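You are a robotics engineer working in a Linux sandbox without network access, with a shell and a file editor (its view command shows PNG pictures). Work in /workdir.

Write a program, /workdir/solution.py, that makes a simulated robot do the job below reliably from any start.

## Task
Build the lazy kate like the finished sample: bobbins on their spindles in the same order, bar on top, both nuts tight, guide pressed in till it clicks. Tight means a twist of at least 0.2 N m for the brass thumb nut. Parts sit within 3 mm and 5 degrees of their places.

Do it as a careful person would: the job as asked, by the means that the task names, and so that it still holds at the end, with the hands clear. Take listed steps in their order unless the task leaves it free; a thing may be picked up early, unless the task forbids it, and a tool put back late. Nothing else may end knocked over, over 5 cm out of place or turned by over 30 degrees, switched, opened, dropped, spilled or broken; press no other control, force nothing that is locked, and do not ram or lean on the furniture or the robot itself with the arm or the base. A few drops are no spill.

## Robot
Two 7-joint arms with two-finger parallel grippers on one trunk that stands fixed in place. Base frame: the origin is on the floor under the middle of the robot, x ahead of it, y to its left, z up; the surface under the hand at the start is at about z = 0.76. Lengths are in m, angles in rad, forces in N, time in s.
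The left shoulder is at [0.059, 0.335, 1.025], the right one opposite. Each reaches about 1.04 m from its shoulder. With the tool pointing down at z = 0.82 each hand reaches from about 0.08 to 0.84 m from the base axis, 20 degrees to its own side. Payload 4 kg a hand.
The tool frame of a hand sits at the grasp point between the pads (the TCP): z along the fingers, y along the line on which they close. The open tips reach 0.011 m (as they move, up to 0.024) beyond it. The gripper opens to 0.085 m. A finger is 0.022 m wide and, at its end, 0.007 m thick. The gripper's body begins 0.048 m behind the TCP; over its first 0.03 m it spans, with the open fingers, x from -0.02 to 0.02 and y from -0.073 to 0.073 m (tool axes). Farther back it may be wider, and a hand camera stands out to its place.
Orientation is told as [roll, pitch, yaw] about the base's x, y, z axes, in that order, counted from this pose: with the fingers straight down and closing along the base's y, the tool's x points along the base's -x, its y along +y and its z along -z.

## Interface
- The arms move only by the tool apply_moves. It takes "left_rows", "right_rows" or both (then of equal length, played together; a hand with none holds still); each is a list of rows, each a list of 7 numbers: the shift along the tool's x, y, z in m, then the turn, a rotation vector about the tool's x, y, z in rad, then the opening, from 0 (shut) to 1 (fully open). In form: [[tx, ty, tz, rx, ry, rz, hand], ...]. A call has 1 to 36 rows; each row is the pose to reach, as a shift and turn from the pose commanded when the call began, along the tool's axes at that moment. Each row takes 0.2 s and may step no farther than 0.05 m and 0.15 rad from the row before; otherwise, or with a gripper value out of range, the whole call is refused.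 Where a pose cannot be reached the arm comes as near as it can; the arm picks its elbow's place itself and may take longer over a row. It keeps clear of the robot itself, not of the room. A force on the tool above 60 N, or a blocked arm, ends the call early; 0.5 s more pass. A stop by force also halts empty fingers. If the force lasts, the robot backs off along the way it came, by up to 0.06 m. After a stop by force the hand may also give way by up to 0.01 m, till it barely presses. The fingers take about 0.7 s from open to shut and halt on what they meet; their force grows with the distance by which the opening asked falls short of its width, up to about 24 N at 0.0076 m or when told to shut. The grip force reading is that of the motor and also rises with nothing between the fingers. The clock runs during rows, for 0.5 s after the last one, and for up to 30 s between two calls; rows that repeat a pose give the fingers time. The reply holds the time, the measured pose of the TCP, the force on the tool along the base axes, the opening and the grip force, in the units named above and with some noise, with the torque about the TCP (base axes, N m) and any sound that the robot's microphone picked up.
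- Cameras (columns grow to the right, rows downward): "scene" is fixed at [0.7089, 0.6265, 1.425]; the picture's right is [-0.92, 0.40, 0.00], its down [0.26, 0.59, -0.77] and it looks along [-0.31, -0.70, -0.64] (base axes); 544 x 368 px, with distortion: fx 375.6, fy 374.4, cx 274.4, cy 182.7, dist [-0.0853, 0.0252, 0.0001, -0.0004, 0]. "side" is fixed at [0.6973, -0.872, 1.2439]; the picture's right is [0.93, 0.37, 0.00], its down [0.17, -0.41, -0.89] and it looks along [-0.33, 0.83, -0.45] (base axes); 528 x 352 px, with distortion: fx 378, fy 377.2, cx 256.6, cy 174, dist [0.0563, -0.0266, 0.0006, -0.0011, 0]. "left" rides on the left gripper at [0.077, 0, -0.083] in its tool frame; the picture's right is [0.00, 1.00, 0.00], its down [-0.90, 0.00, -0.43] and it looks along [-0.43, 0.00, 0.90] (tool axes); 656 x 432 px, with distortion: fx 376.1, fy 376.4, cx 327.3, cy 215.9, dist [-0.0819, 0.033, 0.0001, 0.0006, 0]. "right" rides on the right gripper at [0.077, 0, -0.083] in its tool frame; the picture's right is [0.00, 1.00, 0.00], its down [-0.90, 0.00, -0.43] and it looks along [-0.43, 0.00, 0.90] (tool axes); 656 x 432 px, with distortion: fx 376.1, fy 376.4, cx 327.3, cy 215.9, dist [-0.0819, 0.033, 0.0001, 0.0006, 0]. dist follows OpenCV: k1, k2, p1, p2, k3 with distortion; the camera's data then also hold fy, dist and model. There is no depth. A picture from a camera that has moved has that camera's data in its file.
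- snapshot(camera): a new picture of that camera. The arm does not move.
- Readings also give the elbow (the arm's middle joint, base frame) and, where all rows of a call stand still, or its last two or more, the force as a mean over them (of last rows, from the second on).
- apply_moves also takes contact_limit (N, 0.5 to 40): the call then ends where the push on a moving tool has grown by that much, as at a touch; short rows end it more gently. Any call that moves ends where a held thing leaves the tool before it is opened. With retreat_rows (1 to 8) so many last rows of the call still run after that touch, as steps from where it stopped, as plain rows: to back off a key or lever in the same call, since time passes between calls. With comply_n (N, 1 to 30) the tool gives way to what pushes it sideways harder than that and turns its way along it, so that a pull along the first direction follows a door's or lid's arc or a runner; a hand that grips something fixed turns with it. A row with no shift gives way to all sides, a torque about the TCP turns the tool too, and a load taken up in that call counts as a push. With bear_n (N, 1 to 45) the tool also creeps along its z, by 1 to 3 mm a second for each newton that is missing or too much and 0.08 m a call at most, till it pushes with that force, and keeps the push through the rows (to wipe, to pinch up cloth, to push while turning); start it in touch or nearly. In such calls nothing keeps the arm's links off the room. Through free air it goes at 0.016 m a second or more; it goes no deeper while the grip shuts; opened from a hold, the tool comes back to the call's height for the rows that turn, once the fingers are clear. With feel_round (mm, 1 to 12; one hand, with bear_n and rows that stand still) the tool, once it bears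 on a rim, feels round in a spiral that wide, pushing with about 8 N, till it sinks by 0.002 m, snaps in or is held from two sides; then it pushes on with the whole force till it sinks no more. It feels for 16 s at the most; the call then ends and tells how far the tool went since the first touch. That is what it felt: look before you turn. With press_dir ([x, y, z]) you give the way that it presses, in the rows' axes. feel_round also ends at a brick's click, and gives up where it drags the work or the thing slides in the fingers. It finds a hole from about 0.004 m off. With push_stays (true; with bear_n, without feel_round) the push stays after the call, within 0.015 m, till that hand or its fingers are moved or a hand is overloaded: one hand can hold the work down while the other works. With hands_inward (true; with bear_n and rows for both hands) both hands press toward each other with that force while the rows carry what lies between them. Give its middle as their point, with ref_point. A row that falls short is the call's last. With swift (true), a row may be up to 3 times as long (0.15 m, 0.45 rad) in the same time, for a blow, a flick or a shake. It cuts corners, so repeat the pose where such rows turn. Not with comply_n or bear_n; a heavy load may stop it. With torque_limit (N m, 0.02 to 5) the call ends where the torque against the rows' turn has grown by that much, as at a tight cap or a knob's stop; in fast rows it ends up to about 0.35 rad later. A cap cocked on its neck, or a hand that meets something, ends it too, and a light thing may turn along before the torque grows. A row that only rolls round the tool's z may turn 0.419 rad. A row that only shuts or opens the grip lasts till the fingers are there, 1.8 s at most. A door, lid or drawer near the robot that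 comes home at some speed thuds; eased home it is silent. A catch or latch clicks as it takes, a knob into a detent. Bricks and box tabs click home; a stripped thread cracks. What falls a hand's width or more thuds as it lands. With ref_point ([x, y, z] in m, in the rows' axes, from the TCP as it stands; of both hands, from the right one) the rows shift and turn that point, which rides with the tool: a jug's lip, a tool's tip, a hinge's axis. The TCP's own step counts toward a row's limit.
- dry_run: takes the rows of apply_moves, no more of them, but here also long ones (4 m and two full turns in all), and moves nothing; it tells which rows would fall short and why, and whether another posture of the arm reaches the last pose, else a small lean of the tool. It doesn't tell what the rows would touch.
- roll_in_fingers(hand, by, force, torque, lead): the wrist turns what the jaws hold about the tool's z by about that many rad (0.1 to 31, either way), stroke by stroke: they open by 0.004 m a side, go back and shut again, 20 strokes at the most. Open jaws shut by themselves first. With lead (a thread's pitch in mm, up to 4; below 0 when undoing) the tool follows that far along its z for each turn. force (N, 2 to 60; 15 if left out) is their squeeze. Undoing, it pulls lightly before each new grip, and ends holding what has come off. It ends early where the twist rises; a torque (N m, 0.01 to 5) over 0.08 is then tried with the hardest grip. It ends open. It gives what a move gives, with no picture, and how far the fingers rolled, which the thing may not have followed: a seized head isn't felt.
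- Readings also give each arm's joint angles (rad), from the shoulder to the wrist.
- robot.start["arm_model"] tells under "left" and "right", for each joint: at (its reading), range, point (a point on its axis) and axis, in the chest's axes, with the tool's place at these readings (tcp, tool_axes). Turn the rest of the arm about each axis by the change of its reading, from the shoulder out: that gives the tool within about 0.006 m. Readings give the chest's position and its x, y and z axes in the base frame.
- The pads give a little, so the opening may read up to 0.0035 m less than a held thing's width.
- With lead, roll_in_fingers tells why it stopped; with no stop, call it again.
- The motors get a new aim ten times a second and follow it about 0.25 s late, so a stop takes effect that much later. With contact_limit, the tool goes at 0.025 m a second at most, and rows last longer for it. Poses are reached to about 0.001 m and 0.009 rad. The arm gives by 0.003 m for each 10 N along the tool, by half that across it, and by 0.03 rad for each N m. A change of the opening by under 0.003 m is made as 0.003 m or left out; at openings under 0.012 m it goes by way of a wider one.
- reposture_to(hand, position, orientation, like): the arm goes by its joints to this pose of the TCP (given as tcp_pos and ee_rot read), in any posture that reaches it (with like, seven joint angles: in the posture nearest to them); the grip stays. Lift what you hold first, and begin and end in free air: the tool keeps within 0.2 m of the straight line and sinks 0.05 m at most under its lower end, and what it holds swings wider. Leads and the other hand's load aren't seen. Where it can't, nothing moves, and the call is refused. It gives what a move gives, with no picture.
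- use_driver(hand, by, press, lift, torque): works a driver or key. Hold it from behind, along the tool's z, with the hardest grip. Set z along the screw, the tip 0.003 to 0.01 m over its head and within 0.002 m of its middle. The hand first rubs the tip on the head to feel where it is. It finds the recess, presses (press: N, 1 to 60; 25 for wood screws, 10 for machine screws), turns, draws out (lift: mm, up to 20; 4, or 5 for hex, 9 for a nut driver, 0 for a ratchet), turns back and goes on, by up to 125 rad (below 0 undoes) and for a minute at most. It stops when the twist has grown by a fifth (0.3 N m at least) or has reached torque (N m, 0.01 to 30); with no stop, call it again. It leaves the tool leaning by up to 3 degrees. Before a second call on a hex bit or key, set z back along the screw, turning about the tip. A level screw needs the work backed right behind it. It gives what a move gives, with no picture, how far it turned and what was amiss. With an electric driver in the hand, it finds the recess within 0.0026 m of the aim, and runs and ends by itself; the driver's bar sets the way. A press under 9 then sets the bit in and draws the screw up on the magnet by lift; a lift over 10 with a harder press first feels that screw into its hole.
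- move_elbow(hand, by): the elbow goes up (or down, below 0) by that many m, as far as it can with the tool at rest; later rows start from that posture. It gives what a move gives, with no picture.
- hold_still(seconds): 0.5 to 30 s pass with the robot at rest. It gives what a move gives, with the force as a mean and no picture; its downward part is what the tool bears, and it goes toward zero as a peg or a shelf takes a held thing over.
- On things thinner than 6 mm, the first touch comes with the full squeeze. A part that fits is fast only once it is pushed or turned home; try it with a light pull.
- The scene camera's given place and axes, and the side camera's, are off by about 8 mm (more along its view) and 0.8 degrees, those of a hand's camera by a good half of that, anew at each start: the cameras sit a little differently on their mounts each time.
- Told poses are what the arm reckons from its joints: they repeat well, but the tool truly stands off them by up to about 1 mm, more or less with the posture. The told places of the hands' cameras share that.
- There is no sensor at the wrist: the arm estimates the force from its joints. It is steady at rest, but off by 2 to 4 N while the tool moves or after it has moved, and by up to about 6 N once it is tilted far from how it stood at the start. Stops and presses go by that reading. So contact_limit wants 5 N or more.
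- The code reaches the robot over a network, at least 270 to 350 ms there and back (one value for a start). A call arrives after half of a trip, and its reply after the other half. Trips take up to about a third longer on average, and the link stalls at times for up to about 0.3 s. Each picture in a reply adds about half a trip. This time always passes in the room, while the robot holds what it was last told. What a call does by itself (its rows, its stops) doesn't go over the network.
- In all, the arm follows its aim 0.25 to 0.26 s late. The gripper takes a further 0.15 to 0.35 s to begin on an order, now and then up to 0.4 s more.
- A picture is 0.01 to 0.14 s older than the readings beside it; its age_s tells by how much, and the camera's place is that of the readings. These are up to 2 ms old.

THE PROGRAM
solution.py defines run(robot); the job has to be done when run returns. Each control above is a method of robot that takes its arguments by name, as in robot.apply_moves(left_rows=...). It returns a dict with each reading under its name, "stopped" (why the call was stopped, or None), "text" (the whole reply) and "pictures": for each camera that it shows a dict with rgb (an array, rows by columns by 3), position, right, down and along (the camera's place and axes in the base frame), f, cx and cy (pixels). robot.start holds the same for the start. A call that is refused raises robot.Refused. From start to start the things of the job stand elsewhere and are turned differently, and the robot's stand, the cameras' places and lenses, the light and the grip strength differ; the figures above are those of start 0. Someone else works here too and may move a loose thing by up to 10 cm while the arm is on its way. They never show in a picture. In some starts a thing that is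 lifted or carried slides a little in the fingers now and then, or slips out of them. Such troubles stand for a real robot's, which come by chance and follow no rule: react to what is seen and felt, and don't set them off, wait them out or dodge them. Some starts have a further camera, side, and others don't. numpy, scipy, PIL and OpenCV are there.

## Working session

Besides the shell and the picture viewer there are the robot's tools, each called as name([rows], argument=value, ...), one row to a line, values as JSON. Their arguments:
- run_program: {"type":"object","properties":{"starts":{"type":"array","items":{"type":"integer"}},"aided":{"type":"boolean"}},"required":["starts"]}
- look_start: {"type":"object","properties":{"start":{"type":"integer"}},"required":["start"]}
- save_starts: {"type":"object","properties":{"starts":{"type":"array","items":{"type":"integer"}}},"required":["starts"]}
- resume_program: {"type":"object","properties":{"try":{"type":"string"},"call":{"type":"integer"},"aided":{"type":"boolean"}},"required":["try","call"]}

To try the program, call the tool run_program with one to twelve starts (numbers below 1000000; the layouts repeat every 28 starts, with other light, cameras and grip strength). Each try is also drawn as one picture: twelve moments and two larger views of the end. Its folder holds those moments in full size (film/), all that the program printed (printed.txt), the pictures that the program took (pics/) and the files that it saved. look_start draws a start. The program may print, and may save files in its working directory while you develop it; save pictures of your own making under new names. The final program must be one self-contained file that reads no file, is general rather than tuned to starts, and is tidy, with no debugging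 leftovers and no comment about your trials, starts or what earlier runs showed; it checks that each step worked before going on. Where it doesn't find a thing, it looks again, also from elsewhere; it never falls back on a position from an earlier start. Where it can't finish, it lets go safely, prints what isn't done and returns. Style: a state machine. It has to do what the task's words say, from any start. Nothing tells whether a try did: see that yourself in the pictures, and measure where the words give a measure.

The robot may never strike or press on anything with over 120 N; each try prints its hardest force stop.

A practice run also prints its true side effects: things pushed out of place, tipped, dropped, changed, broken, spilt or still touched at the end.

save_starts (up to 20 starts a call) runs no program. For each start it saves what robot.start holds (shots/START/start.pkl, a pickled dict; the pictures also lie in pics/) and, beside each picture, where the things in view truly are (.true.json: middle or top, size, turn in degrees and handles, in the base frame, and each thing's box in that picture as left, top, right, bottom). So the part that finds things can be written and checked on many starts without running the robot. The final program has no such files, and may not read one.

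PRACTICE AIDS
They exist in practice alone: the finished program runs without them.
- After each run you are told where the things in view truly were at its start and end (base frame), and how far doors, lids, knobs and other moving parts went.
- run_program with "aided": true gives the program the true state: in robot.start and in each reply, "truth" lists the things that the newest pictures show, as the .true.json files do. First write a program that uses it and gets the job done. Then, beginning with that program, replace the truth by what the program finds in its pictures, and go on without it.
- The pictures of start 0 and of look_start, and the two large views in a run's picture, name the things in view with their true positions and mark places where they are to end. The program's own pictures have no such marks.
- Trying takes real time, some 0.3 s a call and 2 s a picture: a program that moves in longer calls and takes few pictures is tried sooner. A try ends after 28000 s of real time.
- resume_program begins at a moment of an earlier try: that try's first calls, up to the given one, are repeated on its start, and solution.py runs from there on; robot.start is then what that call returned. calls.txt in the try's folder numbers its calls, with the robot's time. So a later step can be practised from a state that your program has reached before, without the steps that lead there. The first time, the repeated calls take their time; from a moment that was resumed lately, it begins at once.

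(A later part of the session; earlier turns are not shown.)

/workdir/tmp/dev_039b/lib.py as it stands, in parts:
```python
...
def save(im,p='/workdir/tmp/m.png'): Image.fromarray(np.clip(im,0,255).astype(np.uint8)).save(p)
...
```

run_program(starts=[450,451,452,453,454,455,456,457,458,459,460,461])

```text
start 450: the program ran to its end; ended at 1556 s after 675 calls; force stops 0; side effects: none; picture: runs/043_start450/film.png
truly, at the start (base frame, m): wooden spindle middle [0.698, 0.366, 0.84], turned -91.0 degrees; red bobbin middle [0.685, 0.492, 0.809], turned -81.0 degrees; wooden spindle middle [0.697, 0.316, 0.84], turned -91.0 degrees; yellow bobbin middle [0.607, 0.407, 0.809], turned -159.0 degrees; wooden spindle middle [0.695, 0.266, 0.84], turned -91.0 degrees; blue bobbin middle [0.615, 0.303, 0.809], turned 33.0 degrees; top bar middle [0.624, -0.298, 0.767], turned -74.0 degrees; brass thumb nut middle [0.624, 0.076, 0.768], turned -155.0 degrees; brass thumb nut middle [0.665, -0.078, 0.768], turned -176.0 degrees; white thread guide middle [0.617, 0.148, 0.788], turned -87.0 degrees; spindle stand middle [0.696, 0.291, 0.776], turned -91.0 degrees; lazy kate base middle [0.764, 0.04, 0.842], turned -90.0 degrees; finished sample kate middle [0.783, -0.265, 0.854], turned -90.0 degrees
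truly, at the end (base frame, m): wooden spindle middle [0.784, 0.107, 0.843], turned -78.0 degrees; red bobbin middle [0.783, 0.107, 0.838], turned -159.0 degrees; wooden spindle middle [0.784, 0.04, 0.843], turned -145.0 degrees; yellow bobbin middle [0.785, 0.04, 0.838], turned 164.0 degrees; wooden spindle middle [0.784, -0.028, 0.843], turned -151.0 degrees; blue bobbin middle [0.784, -0.028, 0.838], turned -43.0 degrees; top bar middle [0.784, 0.04, 0.904], turned -90.0 degrees; brass thumb nut middle [0.784, -0.075, 0.919], turned 178.0 degrees; brass thumb nut middle [0.784, 0.155, 0.919], turned 151.0 degrees; white thread guide middle [0.726, 0.04, 0.801], turned -91.0 degrees; spindle stand middle [0.696, 0.291, 0.776], turned -91.0 degrees
truly, parts that move: ball winder crank turns from 0 (shut) to 360 (open) degrees: 0 at the start, 0 to 0 on the way, 0 at the end; ball winder chuck turns from 0 (shut) to 360 (open) degrees: 0 at the start, 0 to 0 on the way, 0 at the end; ball winder guide arm turns from 0 (shut) to 75 (open) degrees: 0 at the start, 0 to 0 on the way, 0 at the end
left nut: the fingers did not close on the nut
The lazy kate is built

start 451: the program ran to its end; ended at 1382 s after 575 calls; force stops 0; side effects: none; picture: runs/043_start451/film.png
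truly, at the start (base frame, m): wooden spindle middle [0.657, 0.324, 0.84], turned -93.0 degrees; red bobbin middle [0.572, 0.184, 0.809], turned -4.0 degrees; wooden spindle middle [0.654, 0.274, 0.84], turned -93.0 degrees; yellow bobbin middle [0.609, 0.443, 0.809], turned 130.0 degrees; wooden spindle middle [0.651, 0.224, 0.84], turned -93.0 degrees; blue bobbin middle [0.564, 0.281, 0.809], turned -42.0 degrees; top bar middle [0.574, -0.301, 0.767], turned -81.0 degrees; brass thumb nut middle [0.604, -0.044, 0.768], turned 14.0 degrees; brass thumb nut middle [0.6, -0.108, 0.768], turned 43.0 degrees; white thread guide middle [0.721, 0.399, 0.788], turned 124.0 degrees; spindle stand middle [0.653, 0.249, 0.776], turned -93.0 degrees; lazy kate base middle [0.713, -0.01, 0.842], turned -90.0 degrees; finished sample kate middle [0.733, -0.315, 0.854], turned -90.0 degrees
truly, at the end (base frame, m): wooden spindle middle [0.735, 0.058, 0.843], turned -64.0 degrees; red bobbin middle [0.735, 0.058, 0.838], turned -51.0 degrees; wooden spindle middle [0.734, -0.01, 0.843], turned -153.0 degrees; yellow bobbin middle [0.735, -0.01, 0.838], turned 56.0 degrees; wooden spindle middle [0.734, -0.078, 0.843], turned -151.0 degrees; blue bobbin middle [0.735, -0.078, 0.838], turned -40.0 degrees; top bar middle [0.735, -0.01, 0.904], turned -90.0 degrees; brass thumb nut middle [0.735, 0.105, 0.919], turned -7.0 degrees; brass thumb nut middle [0.734, -0.125, 0.919], turned 20.0 degrees; white thread guide middle [0.676, -0.01, 0.801], turned 126.0 degrees; spindle stand middle [0.652, 0.252, 0.776], turned -93.0 degrees; finished sample kate middle [0.733, -0.315, 0.854], turned -90.0 degrees
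truly, parts that move: ball winder crank turns from 0 (shut) to 360 (open) degrees: 0 at the start, 0 to 0 on the way, 0 at the end; ball winder chuck turns from 0 (shut) to 360 (open) degrees: 0 at the start, 0 to 0 on the way, 0 at the end
The lazy kate is built

start 452: the program ran to its end; ended at 1692 s after 734 calls; force stops 0; side effects: none; picture: runs/043_start452/film.png
truly, at the start (base frame, m): wooden spindle middle [0.639, 0.293, 0.84], turned -95.0 degrees; red bobbin middle [0.466, 0.095, 0.809], turned -68.0 degrees; wooden spindle middle [0.635, 0.243, 0.84], turned -95.0 degrees; yellow bobbin middle [0.443, 0.304, 0.809], turned -64.0 degrees; wooden spindle middle [0.631, 0.193, 0.84], turned -95.0 degrees; blue bobbin middle [0.523, 0.224, 0.809], turned -86.0 degrees; top bar middle [0.486, -0.373, 0.767], turned 74.0 degrees; brass thumb nut middle [0.509, -0.114, 0.768], turned -127.0 degrees; brass thumb nut middle [0.516, -0.205, 0.768], turned -56.0 degrees; white thread guide middle [0.663, 0.213, 0.804], turned 89.0 degrees; spindle stand middle [0.633, 0.218, 0.776], turned -95.0 degrees; lazy kate base middle [0.613, -0.06, 0.842], turned -90.0 degrees; finished sample kate middle [0.633, -0.365, 0.854], turned -90.0 degrees
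truly, at the end (base frame, m): wooden spindle middle [0.635, -0.128, 0.843], turned -96.0 degrees; red bobbin middle [0.634, 0.009, 0.838], turned -53.0 degrees; wooden spindle middle [0.635, 0.008, 0.843], turned -53.0 degrees; yellow bobbin middle [0.636, -0.059, 0.838], turned -68.0 degrees; wooden spindle middle [0.635, -0.06, 0.843], turned -83.0 degrees; blue bobbin middle [0.636, -0.128, 0.838], turned -167.0 degrees; top bar middle [0.636, -0.06, 0.904], turned 90.0 degrees; brass thumb nut middle [0.635, -0.175, 0.919], turned -145.0 degrees; brass thumb nut middle [0.635, 0.055, 0.919], turned -78.0 degrees; white thread guide middle [0.577, -0.06, 0.801], turned 116.0 degrees; finished sample kate middle [0.633, -0.365, 0.854], turned -90.0 degrees; ball winder crank middle [0.76, -0.47, 0.823], turned to 0.0 degrees (shut 0.0, open 360.0); spindle stand middle [0.633, 0.219, 0.776], turned -95.0 degrees
truly, parts that move: ball winder crank turns from 0 (shut) to 360 (open) degrees: 0 at the start, 0 to 0 on the way, 0 at the end; ball winder chuck turns from 0 (shut) to 360 (open) degrees: 0 at the start, 0 to 0 on the way, 0 at the end
right bobbin: the part is not where it was
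thread guide: there is no clear way for the left hand
The lazy kate is built

start 453: the program ran to its end; ended at 1394 s after 602 calls; force stops 0; side effects: none; picture: runs/043_start453/film.png
truly, at the start (base frame, m): wooden spindle middle [0.645, 0.367, 0.84], turned -69.0 degrees; red bobbin middle [0.539, 0.188, 0.809], turned 43.0 degrees; wooden spindle middle [0.662, 0.321, 0.84], turned -69.0 degrees; yellow bobbin middle [0.53, 0.361, 0.809], turned 62.0 degrees; wooden spindle middle [0.68, 0.274, 0.84], turned -69.0 degrees; blue bobbin middle [0.629, 0.449, 0.809], turned -146.0 degrees; top bar middle [0.566, -0.224, 0.767], turned -90.0 degrees; brass thumb nut middle [0.558, 0.015, 0.768], turned -63.0 degrees; brass thumb nut middle [0.502, -0.005, 0.768], turned -72.0 degrees; white thread guide middle [0.494, 0.452, 0.788], turned 172.0 degrees; lazy kate base middle [0.664, 0.04, 0.842], turned -90.0 degrees; finished sample kate middle [0.683, -0.265, 0.854], turned -90.0 degrees; spindle stand middle [0.671, 0.297, 0.776], turned -69.0 degrees; ball winder crank middle [0.81, -0.37, 0.823], turned to 0.0 degrees (shut 0.0, open 360.0); ball winder core middle [0.89, 0.07, 0.807], turned -90.0 degrees
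truly, at the end (base frame, m): wooden spindle middle [0.684, -0.029, 0.843], turned -76.0 degrees; red bobbin middle [0.684, 0.108, 0.838], turned 46.0 degrees; wooden spindle middle [0.684, 0.039, 0.843], turned -76.0 degrees; yellow bobbin middle [0.684, 0.039, 0.838], turned 29.0 degrees; wooden spindle middle [0.685, 0.107, 0.843], turned -9.0 degrees; blue bobbin middle [0.684, -0.028, 0.838], turned 125.0 degrees; top bar middle [0.684, 0.04, 0.904], turned -90.0 degrees; brass thumb nut middle [0.685, 0.155, 0.919], turned -85.0 degrees; brass thumb nut middle [0.684, -0.075, 0.919], turned -99.0 degrees; white thread guide middle [0.627, 0.04, 0.801], turned 83.0 degrees; spindle stand middle [0.67, 0.295, 0.776], turned -69.0 degrees; finished sample kate middle [0.683, -0.265, 0.854], turned -90.0 degrees
truly, parts that move: ball winder crank turns from 0 (shut) to 360 (open) degrees: 0 at the start, 0 to 0 on the way, 0 at the end; ball winder chuck turns from 0 (shut) to 360 (open) degrees: 0 at the start, 0 to 0 on the way, 0 at the end
The lazy kate is built

start 454: the program ran to its end; ended at 1318 s after 552 calls; force stops 0; side effects: none; picture: runs/043_start454/film.png
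truly, at the start (base frame, m): wooden spindle middle [0.702, 0.328, 0.84], turned -98.0 degrees; red bobbin middle [0.594, 0.303, 0.809], turned -106.0 degrees; wooden spindle middle [0.696, 0.279, 0.84], turned -98.0 degrees; yellow bobbin middle [0.683, 0.459, 0.809], turned 145.0 degrees; wooden spindle middle [0.689, 0.229, 0.84], turned -98.0 degrees; blue bobbin middle [0.535, 0.405, 0.809], turned 71.0 degrees; top bar middle [0.518, -0.287, 0.767], turned -87.0 degrees; brass thumb nut middle [0.572, -0.175, 0.768], turned -112.0 degrees; brass thumb nut middle [0.583, -0.403, 0.768], turned 148.0 degrees; white thread guide middle [0.608, 0.18, 0.788], turned -133.0 degrees; lazy kate base middle [0.663, -0.01, 0.842], turned -90.0 degrees; finished sample kate middle [0.683, -0.315, 0.854], turned -90.0 degrees
truly, at the end (base frame, m): wooden spindle middle [0.685, 0.058, 0.843], turned -67.0 degrees; red bobbin middle [0.685, 0.059, 0.838], turned -78.0 degrees; wooden spindle middle [0.685, -0.01, 0.843], turned -104.0 degrees; yellow bobbin middle [0.685, -0.01, 0.838], turned 59.0 degrees; wooden spindle middle [0.685, -0.078, 0.843], turned 166.0 degrees; blue bobbin middle [0.685, -0.078, 0.838], turned 55.0 degrees; top bar middle [0.685, -0.011, 0.904], turned -90.0 degrees; brass thumb nut middle [0.685, 0.105, 0.919], turned -142.0 degrees; brass thumb nut middle [0.685, -0.125, 0.919], turned 126.0 degrees; white thread guide middle [0.627, -0.01, 0.801], turned -130.0 degrees; finished sample kate middle [0.683, -0.315, 0.854], turned -90.0 degrees
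truly, parts that move: ball winder crank turns from 0 (shut) to 360 (open) degrees: 0 at the start, 0 to 0 on the way, 0 at the end; ball winder chuck turns from 0 (shut) to 360 (open) degrees: 0 at the start, 0 to 0 on the way, 0 at the end; ball winder guide arm turns from 0 (shut) to 75 (open) degrees: 0 at the start, 0 to 0 on the way, 0 at the end
The lazy kate is built

start 455: the program ran to its end; ended at 1316 s after 575 calls; force stops 0; side effects: none; picture: runs/043_start455/film.png
truly, at the start (base frame, m): wooden spindle middle [0.749, 0.276, 0.84], turned -95.0 degrees; red bobbin middle [0.57, 0.072, 0.809], turned 88.0 degrees; wooden spindle middle [0.745, 0.226, 0.84], turned -95.0 degrees; yellow bobbin middle [0.627, 0.371, 0.809], turned -19.0 degrees; wooden spindle middle [0.74, 0.176, 0.84], turned -95.0 degrees; blue bobbin middle [0.584, 0.208, 0.809], turned -158.0 degrees; top bar middle [0.557, -0.29, 0.767], turned -93.0 degrees; brass thumb nut middle [0.619, -0.026, 0.768], turned -22.0 degrees; brass thumb nut middle [0.621, -0.347, 0.768], turned 20.0 degrees; white thread guide middle [0.66, 0.131, 0.788], turned 24.0 degrees; finished sample kate middle [0.733, -0.365, 0.854], turned -90.0 degrees; lazy kate base middle [0.713, -0.06, 0.842], turned -90.0 degrees; spindle stand middle [0.743, 0.201, 0.776], turned -95.0 degrees
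truly, at the end (base frame, m): wooden spindle middle [0.734, -0.128, 0.843], turned -86.0 degrees; red bobbin middle [0.732, 0.009, 0.838], turned 96.0 degrees; wooden spindle middle [0.733, -0.06, 0.843], turned -90.0 degrees; yellow bobbin middle [0.733, -0.059, 0.838], turned -73.0 degrees; wooden spindle middle [0.733, 0.009, 0.843], turned -57.0 degrees; blue bobbin middle [0.735, -0.128, 0.838], turned -147.0 degrees; top bar middle [0.733, -0.059, 0.904], turned -90.0 degrees; brass thumb nut middle [0.732, 0.055, 0.919], turned -47.0 degrees; brass thumb nut middle [0.734, -0.175, 0.919], turned -9.0 degrees; white thread guide middle [0.675, -0.06, 0.801], turned 23.0 degrees; finished sample kate middle [0.733, -0.365, 0.854], turned -90.0 degrees
truly, parts that move: ball winder crank turns from 0 (shut) to 360 (open) degrees: 0 at the start, 0 to 0 on the way, 0 at the end; ball winder chuck turns from 0 (shut) to 360 (open) degrees: 0 at the start, 0 to 0 on the way, 0 at the end
The lazy kate is built

start 456: the program ran to its end; ended at 1465 s after 606 calls; force stops 0; side effects: none; picture: runs/043_start456/film.png
truly, at the start (base frame, m): wooden spindle middle [0.755, 0.228, 0.84], turned -108.0 degrees; red bobbin middle [0.573, 0.076, 0.809], turned 116.0 degrees; wooden spindle middle [0.74, 0.181, 0.84], turned -108.0 degrees; yellow bobbin middle [0.683, 0.314, 0.809], turned -164.0 degrees; wooden spindle middle [0.725, 0.133, 0.84], turned -108.0 degrees; blue bobbin middle [0.589, 0.236, 0.809], turned -72.0 degrees; top bar middle [0.559, -0.397, 0.767], turned 82.0 degrees; brass thumb nut middle [0.624, -0.382, 0.768], turned -148.0 degrees; brass thumb nut middle [0.623, -0.472, 0.768], turned -88.0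 degrees; white thread guide middle [0.687, 0.117, 0.804], turned 131.0 degrees; spindle stand middle [0.733, 0.157, 0.776], turned -108.0 degrees; lazy kate base middle [0.713, -0.11, 0.842], turned -90.0 degrees; finished sample kate middle [0.733, -0.415, 0.854], turned -90.0 degrees
truly, at the end (base frame, m): wooden spindle middle [0.735, -0.042, 0.843], turned -78.0 degrees; red bobbin middle [0.734, -0.042, 0.838], turned 123.0 degrees; wooden spindle middle [0.735, -0.11, 0.843], turned -152.0 degrees; yellow bobbin middle [0.734, -0.11, 0.838], turned 137.0 degrees; wooden spindle middle [0.735, -0.178, 0.843], turned -180.0 degrees; blue bobbin middle [0.736, -0.178, 0.838], turned -71.0 degrees; top bar middle [0.734, -0.11, 0.904], turned 90.0 degrees; brass thumb nut middle [0.735, -0.225, 0.919], turned -171.0 degrees; brass thumb nut middle [0.735, 0.005, 0.919], turned -75.0 degrees; white thread guide middle [0.677, -0.11, 0.801], turned -54.0 degrees; finished sample kate middle [0.733, -0.415, 0.854], turned -90.0 degrees
truly, parts that move: ball winder crank turns from 0 (shut) to 360 (open) degrees: 0 at the start, 0 to 0 on the way, 0 at the end; ball winder chuck turns from 0 (shut) to 360 (open) degrees: 0 at the start, 0 to 0 on the way, 0 at the end; ball winder guide arm turns from 0 (shut) to 75 (open) degrees: 0 at the start, 0 to 0 on the way, 0 at the end
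thread guide: the part is not where it was
The lazy kate is built

start 457: the program ran to its end; ended at 1561 s after 691 calls; force stops 0; side effects: none; picture: runs/043_start457/film.png
truly, at the start (base frame, m): wooden spindle middle [0.688, 0.458, 0.84], turned -116.0 degrees; red bobbin middle [0.527, 0.226, 0.809], turned 99.0 degrees; wooden spindle middle [0.666, 0.413, 0.84], turned -116.0 degrees; yellow bobbin middle [0.626, 0.569, 0.809], turned 42.0 degrees; wooden spindle middle [0.645, 0.368, 0.84], turned -116.0 degrees; blue bobbin middle [0.531, 0.322, 0.809], turned -7.0 degrees; top bar middle [0.511, -0.237, 0.767], turned 95.0 degrees; brass thumb nut middle [0.542, 0.05, 0.768], turned -118.0 degrees; brass thumb nut middle [0.578, -0.221, 0.768], turned 120.0 degrees; white thread guide middle [0.701, 0.491, 0.788], turned -159.0 degrees; finished sample kate middle [0.683, -0.215, 0.854], turned -90.0 degrees; lazy kate base middle [0.664, 0.09, 0.842], turned -90.0 degrees
truly, at the end (base frame, m): wooden spindle middle [0.685, 0.157, 0.843], turned -114.0 degrees; red bobbin middle [0.686, 0.157, 0.838], turned 126.0 degrees; wooden spindle middle [0.684, 0.089, 0.843], turned -177.0 degrees; yellow bobbin middle [0.685, 0.088, 0.838], turned -18.0 degrees; wooden spindle middle [0.683, 0.021, 0.843], turned -169.0 degrees; blue bobbin middle [0.684, 0.02, 0.838], turned 13.0 degrees; top bar middle [0.685, 0.089, 0.904], turned 89.0 degrees; brass thumb nut middle [0.683, -0.026, 0.919], turned -140.0 degrees; brass thumb nut middle [0.685, 0.204, 0.919], turned 106.0 degrees; white thread guide middle [0.626, 0.09, 0.801], turned 140.0 degrees; spindle stand middle [0.655, 0.392, 0.776], turned -115.0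 degrees
truly, parts that move: ball winder crank turns from 0 (shut) to 360 (open) degrees: 0 at the start, 0 to 0 on the way, 0 at the end; ball winder chuck turns from 0 (shut) to 360 (open) degrees: 0 at the start, 0 to 0 on the way, 0 at the end; ball winder guide arm turns from 0 (shut) to 75 (open) degrees: 0 at the start, 0 to 0 on the way, 0 at the end
right nut: the fingers did not close on the nut
thread guide: the part is not where it was
The lazy kate is built

start 458: the program ran to its end; ended at 1361 s after 572 calls; force stops 0; side effects: none; picture: runs/043_start458/film.png
truly, at the start (base frame, m): wooden spindle middle [0.666, 0.359, 0.84], turned -67.0 degrees; red bobbin middle [0.554, 0.181, 0.809], turned -176.0 degrees; wooden spindle middle [0.686, 0.313, 0.84], turned -67.0 degrees; yellow bobbin middle [0.63, 0.445, 0.809], turned -10.0 degrees; wooden spindle middle [0.706, 0.267, 0.84], turned -67.0 degrees; blue bobbin middle [0.565, 0.298, 0.809], turned 3.0 degrees; top bar middle [0.501, -0.174, 0.767], turned -86.0 degrees; brass thumb nut middle [0.575, -0.142, 0.768], turned -41.0 degrees; brass thumb nut middle [0.578, -0.305, 0.768], turned 153.0 degrees; white thread guide middle [0.493, 0.432, 0.788], turned -51.0 degrees; spindle stand middle [0.696, 0.29, 0.776], turned -67.0 degrees; lazy kate base middle [0.664, 0.04, 0.842], turned -90.0 degrees; finished sample kate middle [0.683, -0.265, 0.854], turned -90.0 degrees
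truly, at the end (base frame, m): wooden spindle middle [0.685, -0.028, 0.843], turned -79.0 degrees; red bobbin middle [0.686, 0.107, 0.838], turned -178.0 degrees; wooden spindle middle [0.685, 0.04, 0.843], turned -75.0 degrees; yellow bobbin middle [0.685, 0.039, 0.838], turned -85.0 degrees; wooden spindle middle [0.685, 0.107, 0.843], turned -45.0 degrees; blue bobbin middle [0.684, -0.029, 0.838], turned -2.0 degrees; top bar middle [0.685, 0.039, 0.904], turned -90.0 degrees; brass thumb nut middle [0.685, 0.155, 0.919], turned -73.0 degrees; brass thumb nut middle [0.684, -0.075, 0.919], turned 127.0 degrees; white thread guide middle [0.627, 0.04, 0.801], turned -144.0 degrees; finished sample kate middle [0.683, -0.265, 0.854], turned -90.0 degrees; spindle stand middle [0.696, 0.289, 0.776], turned -67.0 degrees
truly, parts that move: ball winder crank turns from 0 (shut) to 360 (open) degrees: 0 at the start, 0 to 0 on the way, 0 at the end; ball winder chuck turns from 0 (shut) to 360 (open) degrees: 0 at the start, 0 to 0 on the way, 0 at the end; ball winder guide arm turns from 0 (shut) to 75 (open) degrees: 0 at the start, 0 to 0 on the way, 0 at the end
The lazy kate is built

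start 459: the program ran to its end; ended at 1487 s after 610 calls; force stops 0; side effects: none; picture: runs/043_start459/film.png
truly, at the start (base frame, m): wooden spindle middle [0.697, 0.332, 0.84], turned -92.0 degrees; red bobbin middle [0.54, 0.091, 0.809], turned 30.0 degrees; wooden spindle middle [0.695, 0.282, 0.84], turned -92.0 degrees; yellow bobbin middle [0.599, 0.419, 0.809], turned 121.0 degrees; wooden spindle middle [0.693, 0.232, 0.84], turned -92.0 degrees; blue bobbin middle [0.693, 0.456, 0.809], turned -118.0 degrees; top bar middle [0.505, -0.317, 0.767], turned -91.0 degrees; brass thumb nut middle [0.539, -0.035, 0.768], turned -117.0 degrees; brass thumb nut middle [0.577, -0.205, 0.768], turned -49.0 degrees; white thread guide middle [0.525, 0.239, 0.788], turned -27.0 degrees; finished sample kate middle [0.683, -0.315, 0.854], turned -90.0 degrees; lazy kate base middle [0.663, -0.01, 0.842], turned -90.0 degrees
truly, at the end (base frame, m): wooden spindle middle [0.687, 0.056, 0.843], turned -76.0 degrees; red bobbin middle [0.687, 0.056, 0.838], turned 47.0 degrees; wooden spindle middle [0.687, -0.012, 0.843], turned -153.0 degrees; yellow bobbin middle [0.687, -0.012, 0.838], turned 47.0 degrees; wooden spindle middle [0.686, -0.079, 0.843], turned 167.0 degrees; blue bobbin middle [0.685, -0.078, 0.838], turned 164.0 degrees; top bar middle [0.687, -0.011, 0.904], turned -91.0 degrees; brass thumb nut middle [0.685, -0.126, 0.919], turned -143.0 degrees; brass thumb nut middle [0.688, 0.104, 0.919], turned -75.0 degrees; white thread guide middle [0.629, -0.011, 0.801], turned -43.0 degrees; finished sample kate middle [0.683, -0.315, 0.854], turned -90.0 degrees
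truly, parts that move: ball winder crank turns from 0 (shut) to 360 (open) degrees: 0 at the start, 0 to 0 on the way, 0 at the end; ball winder chuck turns from 0 (shut) to 360 (open) degrees: 0 at the start, 0 to 0 on the way, 0 at the end
middle bobbin: the part is not where it was
The lazy kate is built

start 460: the program ran to its end; ended at 1447 s after 591 calls; force stops 0; side effects: none; picture: runs/043_start460/film.png
truly, at the start (base frame, m): wooden spindle middle [0.69, 0.336, 0.84], turned -88.0 degrees; red bobbin middle [0.583, 0.157, 0.809], turned -7.0 degrees; wooden spindle middle [0.691, 0.286, 0.84], turned -88.0 degrees; yellow bobbin middle [0.605, 0.399, 0.809], turned -66.0 degrees; wooden spindle middle [0.693, 0.236, 0.84], turned -88.0 degrees; blue bobbin middle [0.718, 0.439, 0.809], turned -26.0 degrees; top bar middle [0.586, -0.338, 0.767], turned 84.0 degrees; brass thumb nut middle [0.556, 0.042, 0.768], turned -121.0 degrees; brass thumb nut middle [0.6, -0.13, 0.768], turned 23.0 degrees; white thread guide middle [0.526, 0.301, 0.788], turned 7.0 degrees; lazy kate base middle [0.713, -0.01, 0.842], turned -90.0 degrees; finished sample kate middle [0.733, -0.315, 0.854], turned -90.0 degrees; spindle stand middle [0.692, 0.261, 0.776], turned -88.0 degrees
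truly, at the end (base frame, m): wooden spindle middle [0.735, -0.078, 0.843], turned -89.0 degrees; red bobbin middle [0.735, 0.059, 0.838], turned -44.0 degrees; wooden spindle middle [0.735, -0.01, 0.843], turned -88.0 degrees; yellow bobbin middle [0.734, -0.01, 0.838], turned -127.0 degrees; wooden spindle middle [0.735, 0.058, 0.843], turned -46.0 degrees; blue bobbin middle [0.736, -0.078, 0.838], turned -106.0 degrees; top bar middle [0.735, -0.009, 0.904], turned 90.0 degrees; brass thumb nut middle [0.734, 0.105, 0.919], turned -148.0 degrees; brass thumb nut middle [0.735, -0.125, 0.919], turned 0.0 degrees; white thread guide middle [0.677, -0.01, 0.801], turned -32.0 degrees; finished sample kate middle [0.733, -0.315, 0.854], turned -90.0 degrees
truly, parts that move: ball winder crank turns from 0 (shut) to 360 (open) degrees: 0 at the start, 0 to 0 on the way, 0 at the end; ball winder chuck turns from 0 (shut) to 360 (open) degrees: 0 at the start, 0 to 0 on the way, 0 at the end
The lazy kate is built

start 461: the program ran to its end; ended at 1655 s after 770 calls; force stops 0; side effects: none; picture: runs/043_start461/film.png
truly, at the start (base frame, m): wooden spindle middle [0.657, 0.375, 0.84], turned -82.0 degrees; red bobbin middle [0.582, 0.427, 0.809], turned -92.0 degrees; wooden spindle middle [0.664, 0.325, 0.84], turned -82.0 degrees; yellow bobbin middle [0.532, 0.198, 0.809], turned 88.0 degrees; wooden spindle middle [0.671, 0.276, 0.84], turned -82.0 degrees; blue bobbin middle [0.684, 0.473, 0.809], turned 28.0 degrees; top bar middle [0.52, -0.283, 0.767], turned 84.0 degrees; brass thumb nut middle [0.529, -0.064, 0.768], turned 13.0 degrees; brass thumb nut middle [0.581, -0.143, 0.768], turned 94.0 degrees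; white thread guide middle [0.478, 0.297, 0.788], turned 150.0 degrees; lazy kate base middle [0.664, 0.04, 0.842], turned -90.0 degrees; finished sample kate middle [0.683, -0.265, 0.854], turned -90.0 degrees
truly, at the end (base frame, m): wooden spindle middle [0.684, -0.028, 0.843], turned -80.0 degrees; red bobbin middle [0.685, 0.108, 0.838], turned 169.0 degrees; wooden spindle middle [0.685, 0.04, 0.843], turned -80.0 degrees; yellow bobbin middle [0.685, 0.039, 0.838], turned 86.0 degrees; wooden spindle middle [0.686, 0.107, 0.843], turned -100.0 degrees; blue bobbin middle [0.684, -0.029, 0.838], turned -36.0 degrees; top bar middle [0.684, 0.039, 0.904], turned 89.0 degrees; brass thumb nut middle [0.684, -0.076, 0.919], turned -13.0 degrees; brass thumb nut middle [0.686, 0.154, 0.919], turned 73.0 degrees; white thread guide middle [0.627, 0.04, 0.801], turned 117.0 degrees; spindle stand middle [0.666, 0.297, 0.776], turned -81.0 degrees; finished sample kate middle [0.683, -0.265, 0.854], turned -90.0 degrees
truly, parts that move: ball winder crank turns from 0 (shut) to 360 (open) degrees: 0 at the start, 0 to 0 on the way, 0 at the end; ball winder chuck turns from 0 (shut) to 360 (open) degrees: 0 at the start, 0 to 0 on the way, 0 at the end
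right spindle: the left camera could not be tied to the base
left spindle: the part is not where it was
left bobbin: the part is not where it was
thread guide: the part does not sit in its place
The lazy kate is built
```

```bash
cd /workdir && ls runs/043_start450 runs/043_start450/film && python3 -c "
from PIL import Image
im=Image.open('runs/043_start450/film.png'); print(im.size)
import glob
for f in sorted(glob.glob('runs/043_start450/film/*')): print(f, Image.open(f).size if f.endswith('png') else '')
"
```

```text
runs/043_start450:
calls.txt
film
film.png
pics
printed.txt
solution.py

runs/043_start450/film:
00_0s.png
01_43s.png
02_85s.png
03_179s.png
04_257s.png
05_367s.png
06_510s.png
07_723s.png
08_940s.png
09_1166s.png
10_1363s.png
11_1556s.png
(1280, 1000)
runs/043_start450/film/00_0s.png (640, 400)
runs/043_start450/film/01_43s.png (640, 400)
runs/043_start450/film/02_85s.png (640, 400)
runs/043_start450/film/03_179s.png (640, 400)
runs/043_start450/film/04_257s.png (640, 400)
runs/043_start450/film/05_367s.png (640, 400)
runs/043_start450/film/06_510s.png (640, 400)
runs/043_start450/film/07_723s.png (640, 400)
runs/043_start450/film/08_940s.png (640, 400)
runs/043_start450/film/09_1166s.png (640, 400)
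runs/043_start450/film/10_1363s.png (640, 400)
runs/043_start450/film/11_1556s.png (640, 400)
```

View /workdir/runs/043_start461/film.png

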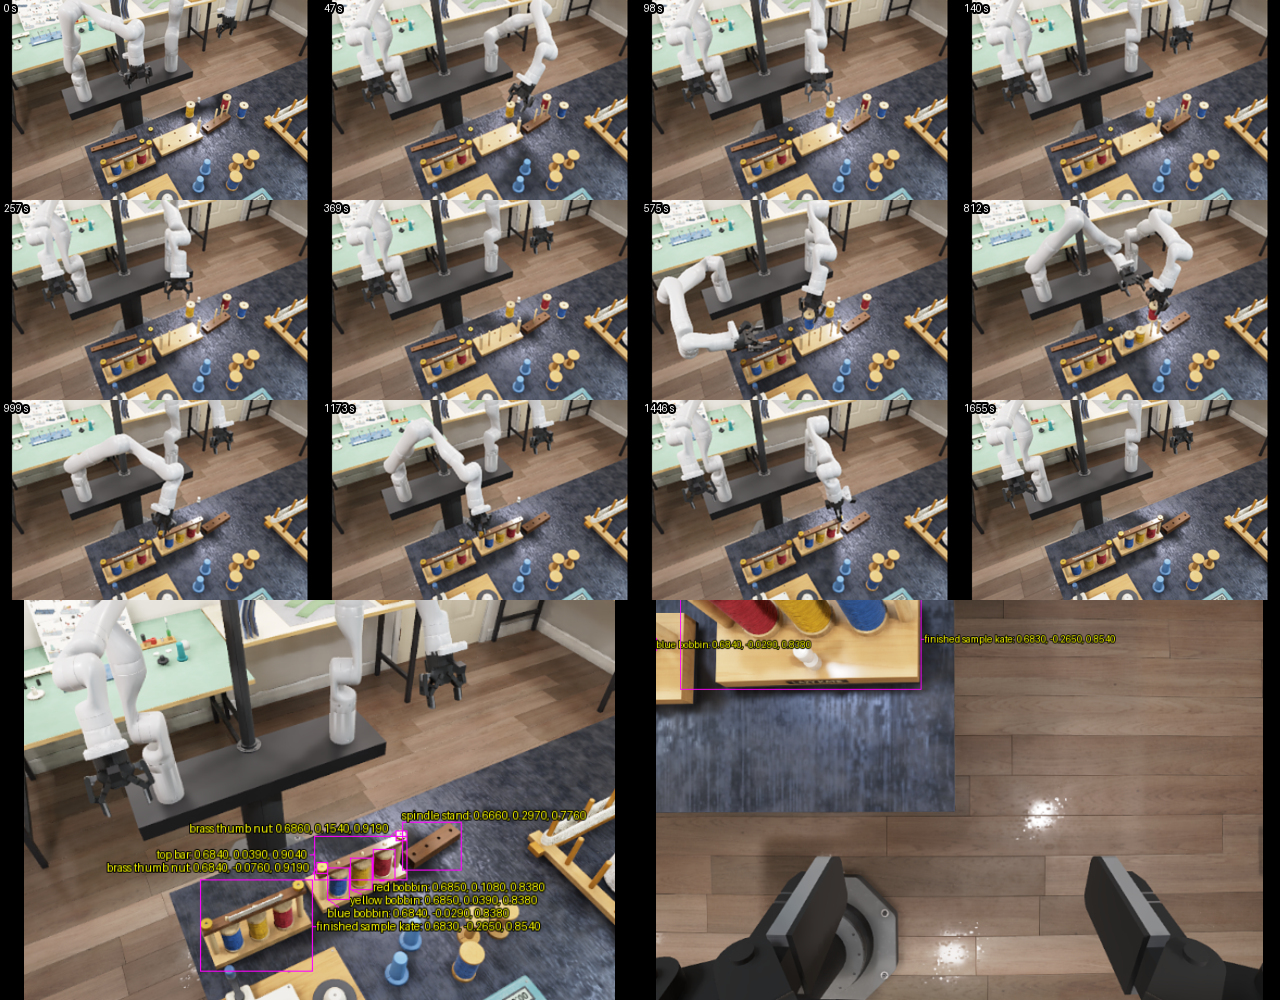

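```bash
cd /workdir && cat > tmp/montage.py <<'E'
import sys,glob
from PIL import Image, ImageDraw
run=sys.argv[1]
ds=sorted(glob.glob(f'runs/{run}_start*'))
W,H=400,250
M=Image.new('RGB',(W*4,H*((len(ds)+3)//4)))
for i,d in enumerate(ds):
    f=sorted(glob.glob(d+'/film/*.png'))[-1]
    im=Image.open(f).convert('RGB').crop((160,170,480,370)).resize((W,H),Image.LANCZOS)
    ImageDraw.Draw(im).text((4,4),d[-3:],fill=(255,255,0))
    M.paste(im,((i%4)*W,(i//4)*H))
M.save(f'tmp/montage_{run}.png')
E
python3 tmp/montage.py 043; for d in runs/043_start*; do echo "== $d"; cat $d/printed.txt | grep -v '^truly' | head -12; done; tail -5 runs/043_start461/calls.txt
```

```text
== runs/043_start450
left nut: the fingers did not close on the nut
The lazy kate is built
== runs/043_start451
The lazy kate is built
== runs/043_start452
right bobbin: the part is not where it was
thread guide: there is no clear way for the left hand
The lazy kate is built
== runs/043_start453
The lazy kate is built
== runs/043_start454
The lazy kate is built
== runs/043_start455
The lazy kate is built
== runs/043_start456
thread guide: the part is not where it was
The lazy kate is built
== runs/043_start457
right nut: the fingers did not close on the nut
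thread guide: the part is not where it was
The lazy kate is built
== runs/043_start458
The lazy kate is built
== runs/043_start459
middle bobbin: the part is not where it was
The lazy kate is built
== runs/043_start460
The lazy kate is built
== runs/043_start461
right spindle: the left camera could not be tied to the base
left spindle: the part is not where it was
left bobbin: the part is not where it was
thread guide: the part does not sit in its place
The lazy kate is built
766 1641.6 s dry_run
767 1644.0 s apply_moves
768 1644.3 s snapshot
769 1651.2 s dry_run
770 1655.2 s apply_moves
```

View /workdir/tmp/montage_043.png

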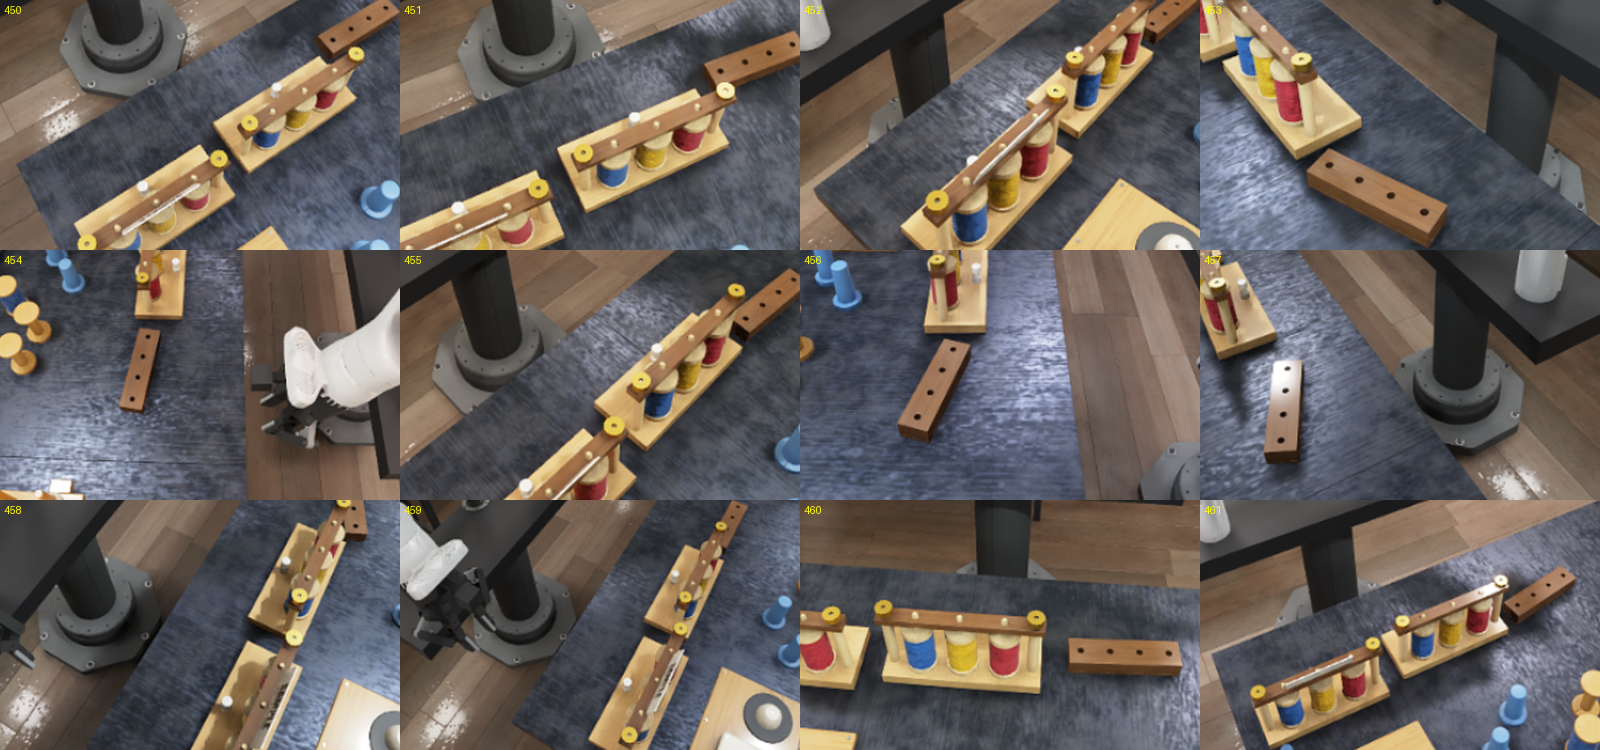

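```bash
cd /workdir && cat > tmp/montage2.py <<'E'
import sys,glob
from PIL import Image, ImageDraw
run=sys.argv[1]
ds=sorted(glob.glob(f'runs/{run}_start*'))
W,H=480,300
M=Image.new('RGB',(W*4,H*((len(ds)+3)//4)))
for i,d in enumerate(ds):
    im=Image.open(d+'/film.png').convert('RGB').crop((640,600,1280,1000)).resize((W,H),Image.LANCZOS)
    ImageDraw.Draw(im).text((4,4),d[-3:],fill=(0,255,0))
    M.paste(im,((i%4)*W,(i//4)*H))
M.save(f'tmp/montage2_{run}.png')
M=Image.new('RGB',(W*4,H*((len(ds)+3)//4)))
for i,d in enumerate(ds):
    f=sorted(glob.glob(d+'/film/*.png'))[-1]
    im=Image.open(f).convert('RGB').resize((W,H),Image.LANCZOS)
    ImageDraw.Draw(im).text((4,4),d[-3:],fill=(0,255,0))
    M.paste(im,((i%4)*W,(i//4)*H))
M.save(f'tmp/montage3_{run}.png')
E
python3 tmp/montage2.py 043
```

```text
(no output)
```

View /workdir/tmp/montage3_043.png

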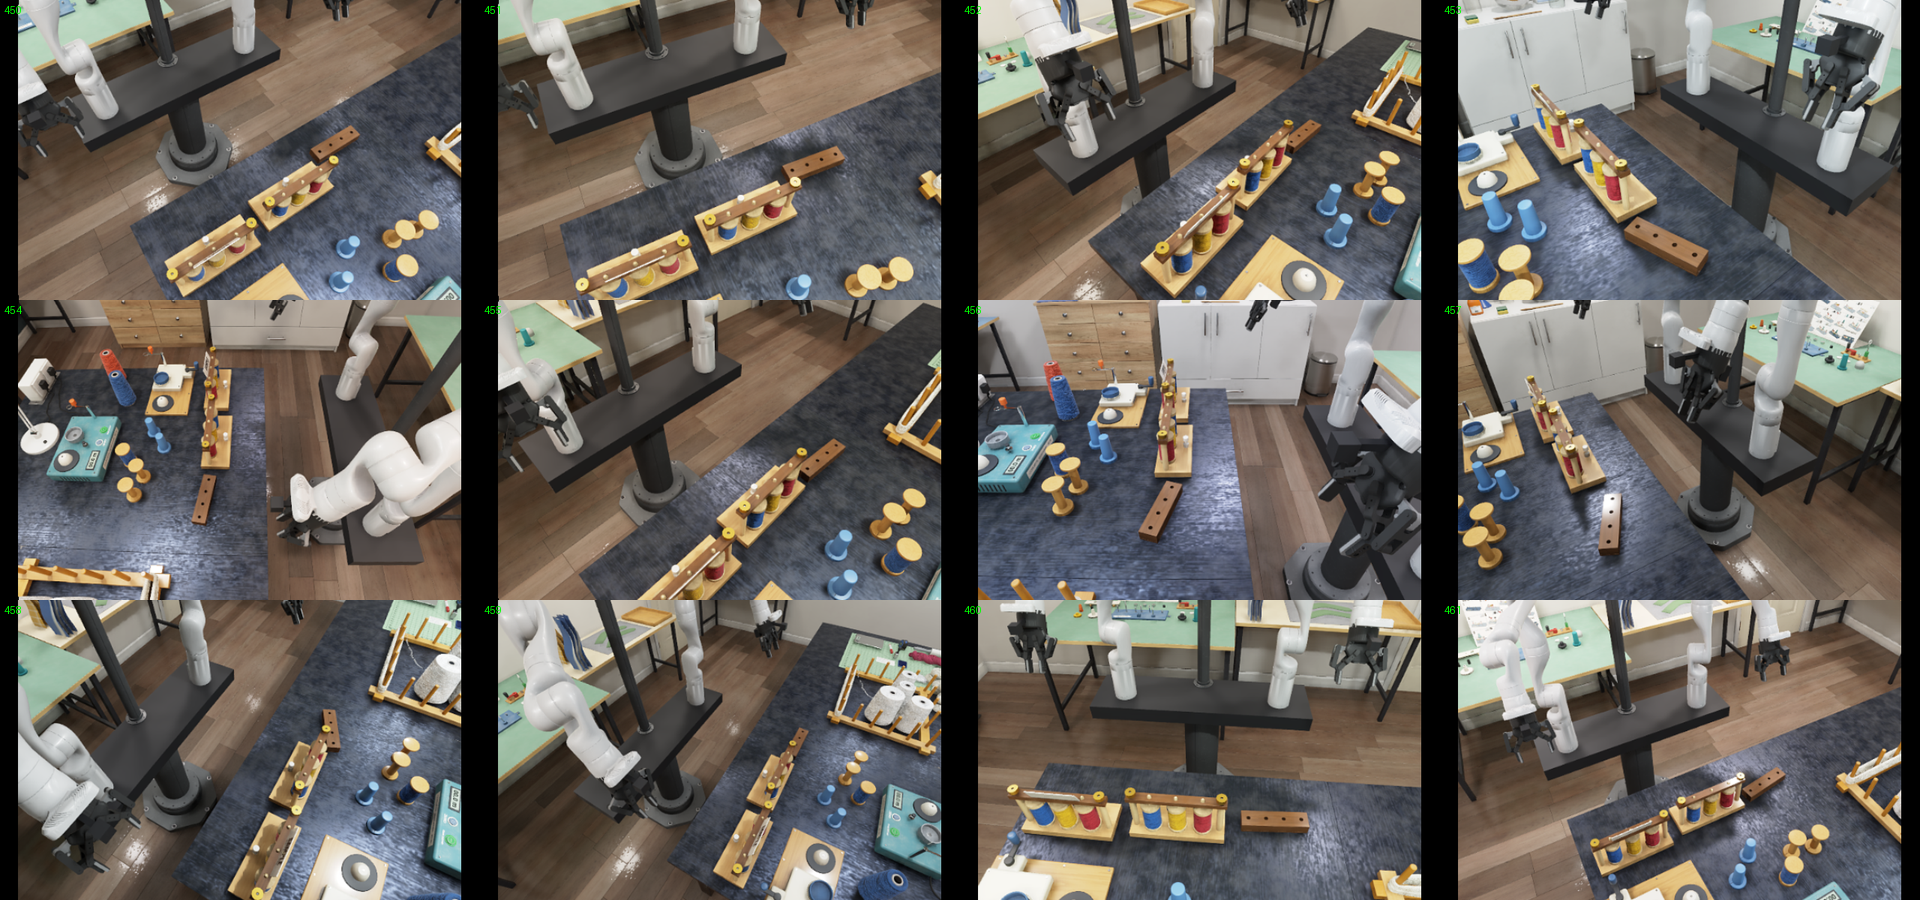

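```bash
cd /workdir && cat > tmp/montage4.py <<'E'
import sys,glob
from PIL import Image, ImageDraw
run=sys.argv[1]
ds=sorted(glob.glob(f'runs/{run}_start*'))
W,H=400,263
M=Image.new('RGB',(W*4,H*((len(ds)+3)//4)))
for i,d in enumerate(ds):
    fs=sorted(glob.glob(d+'/pics/*right.png'))
    f=fs[1] if len(fs)>1 else fs[0]
    im=Image.open(f).convert('RGB').resize((W,H),Image.LANCZOS)
    ImageDraw.Draw(im).text((4,4),d[-3:]+' '+f.split('/')[-1],fill=(0,255,0))
    M.paste(im,((i%4)*W,(i//4)*H))
M.save(f'tmp/montage4_{run}.png')
E
python3 tmp/montage4.py 043; ls runs/043_start454/pics | grep png | head -20; ls runs/043_start454/pics | wc -l
```

```text
000_left.png
000_right.png
000_scene.png
000_side.png
009_right.png
016_left.png
020_left.png
024_left.png
027_left.png
031_left.png
037_right.png
041_right.png
045_right.png
048_right.png
052_right.png
056_right.png
059_right.png
063_right.png
069_left.png
073_left.png
168
```

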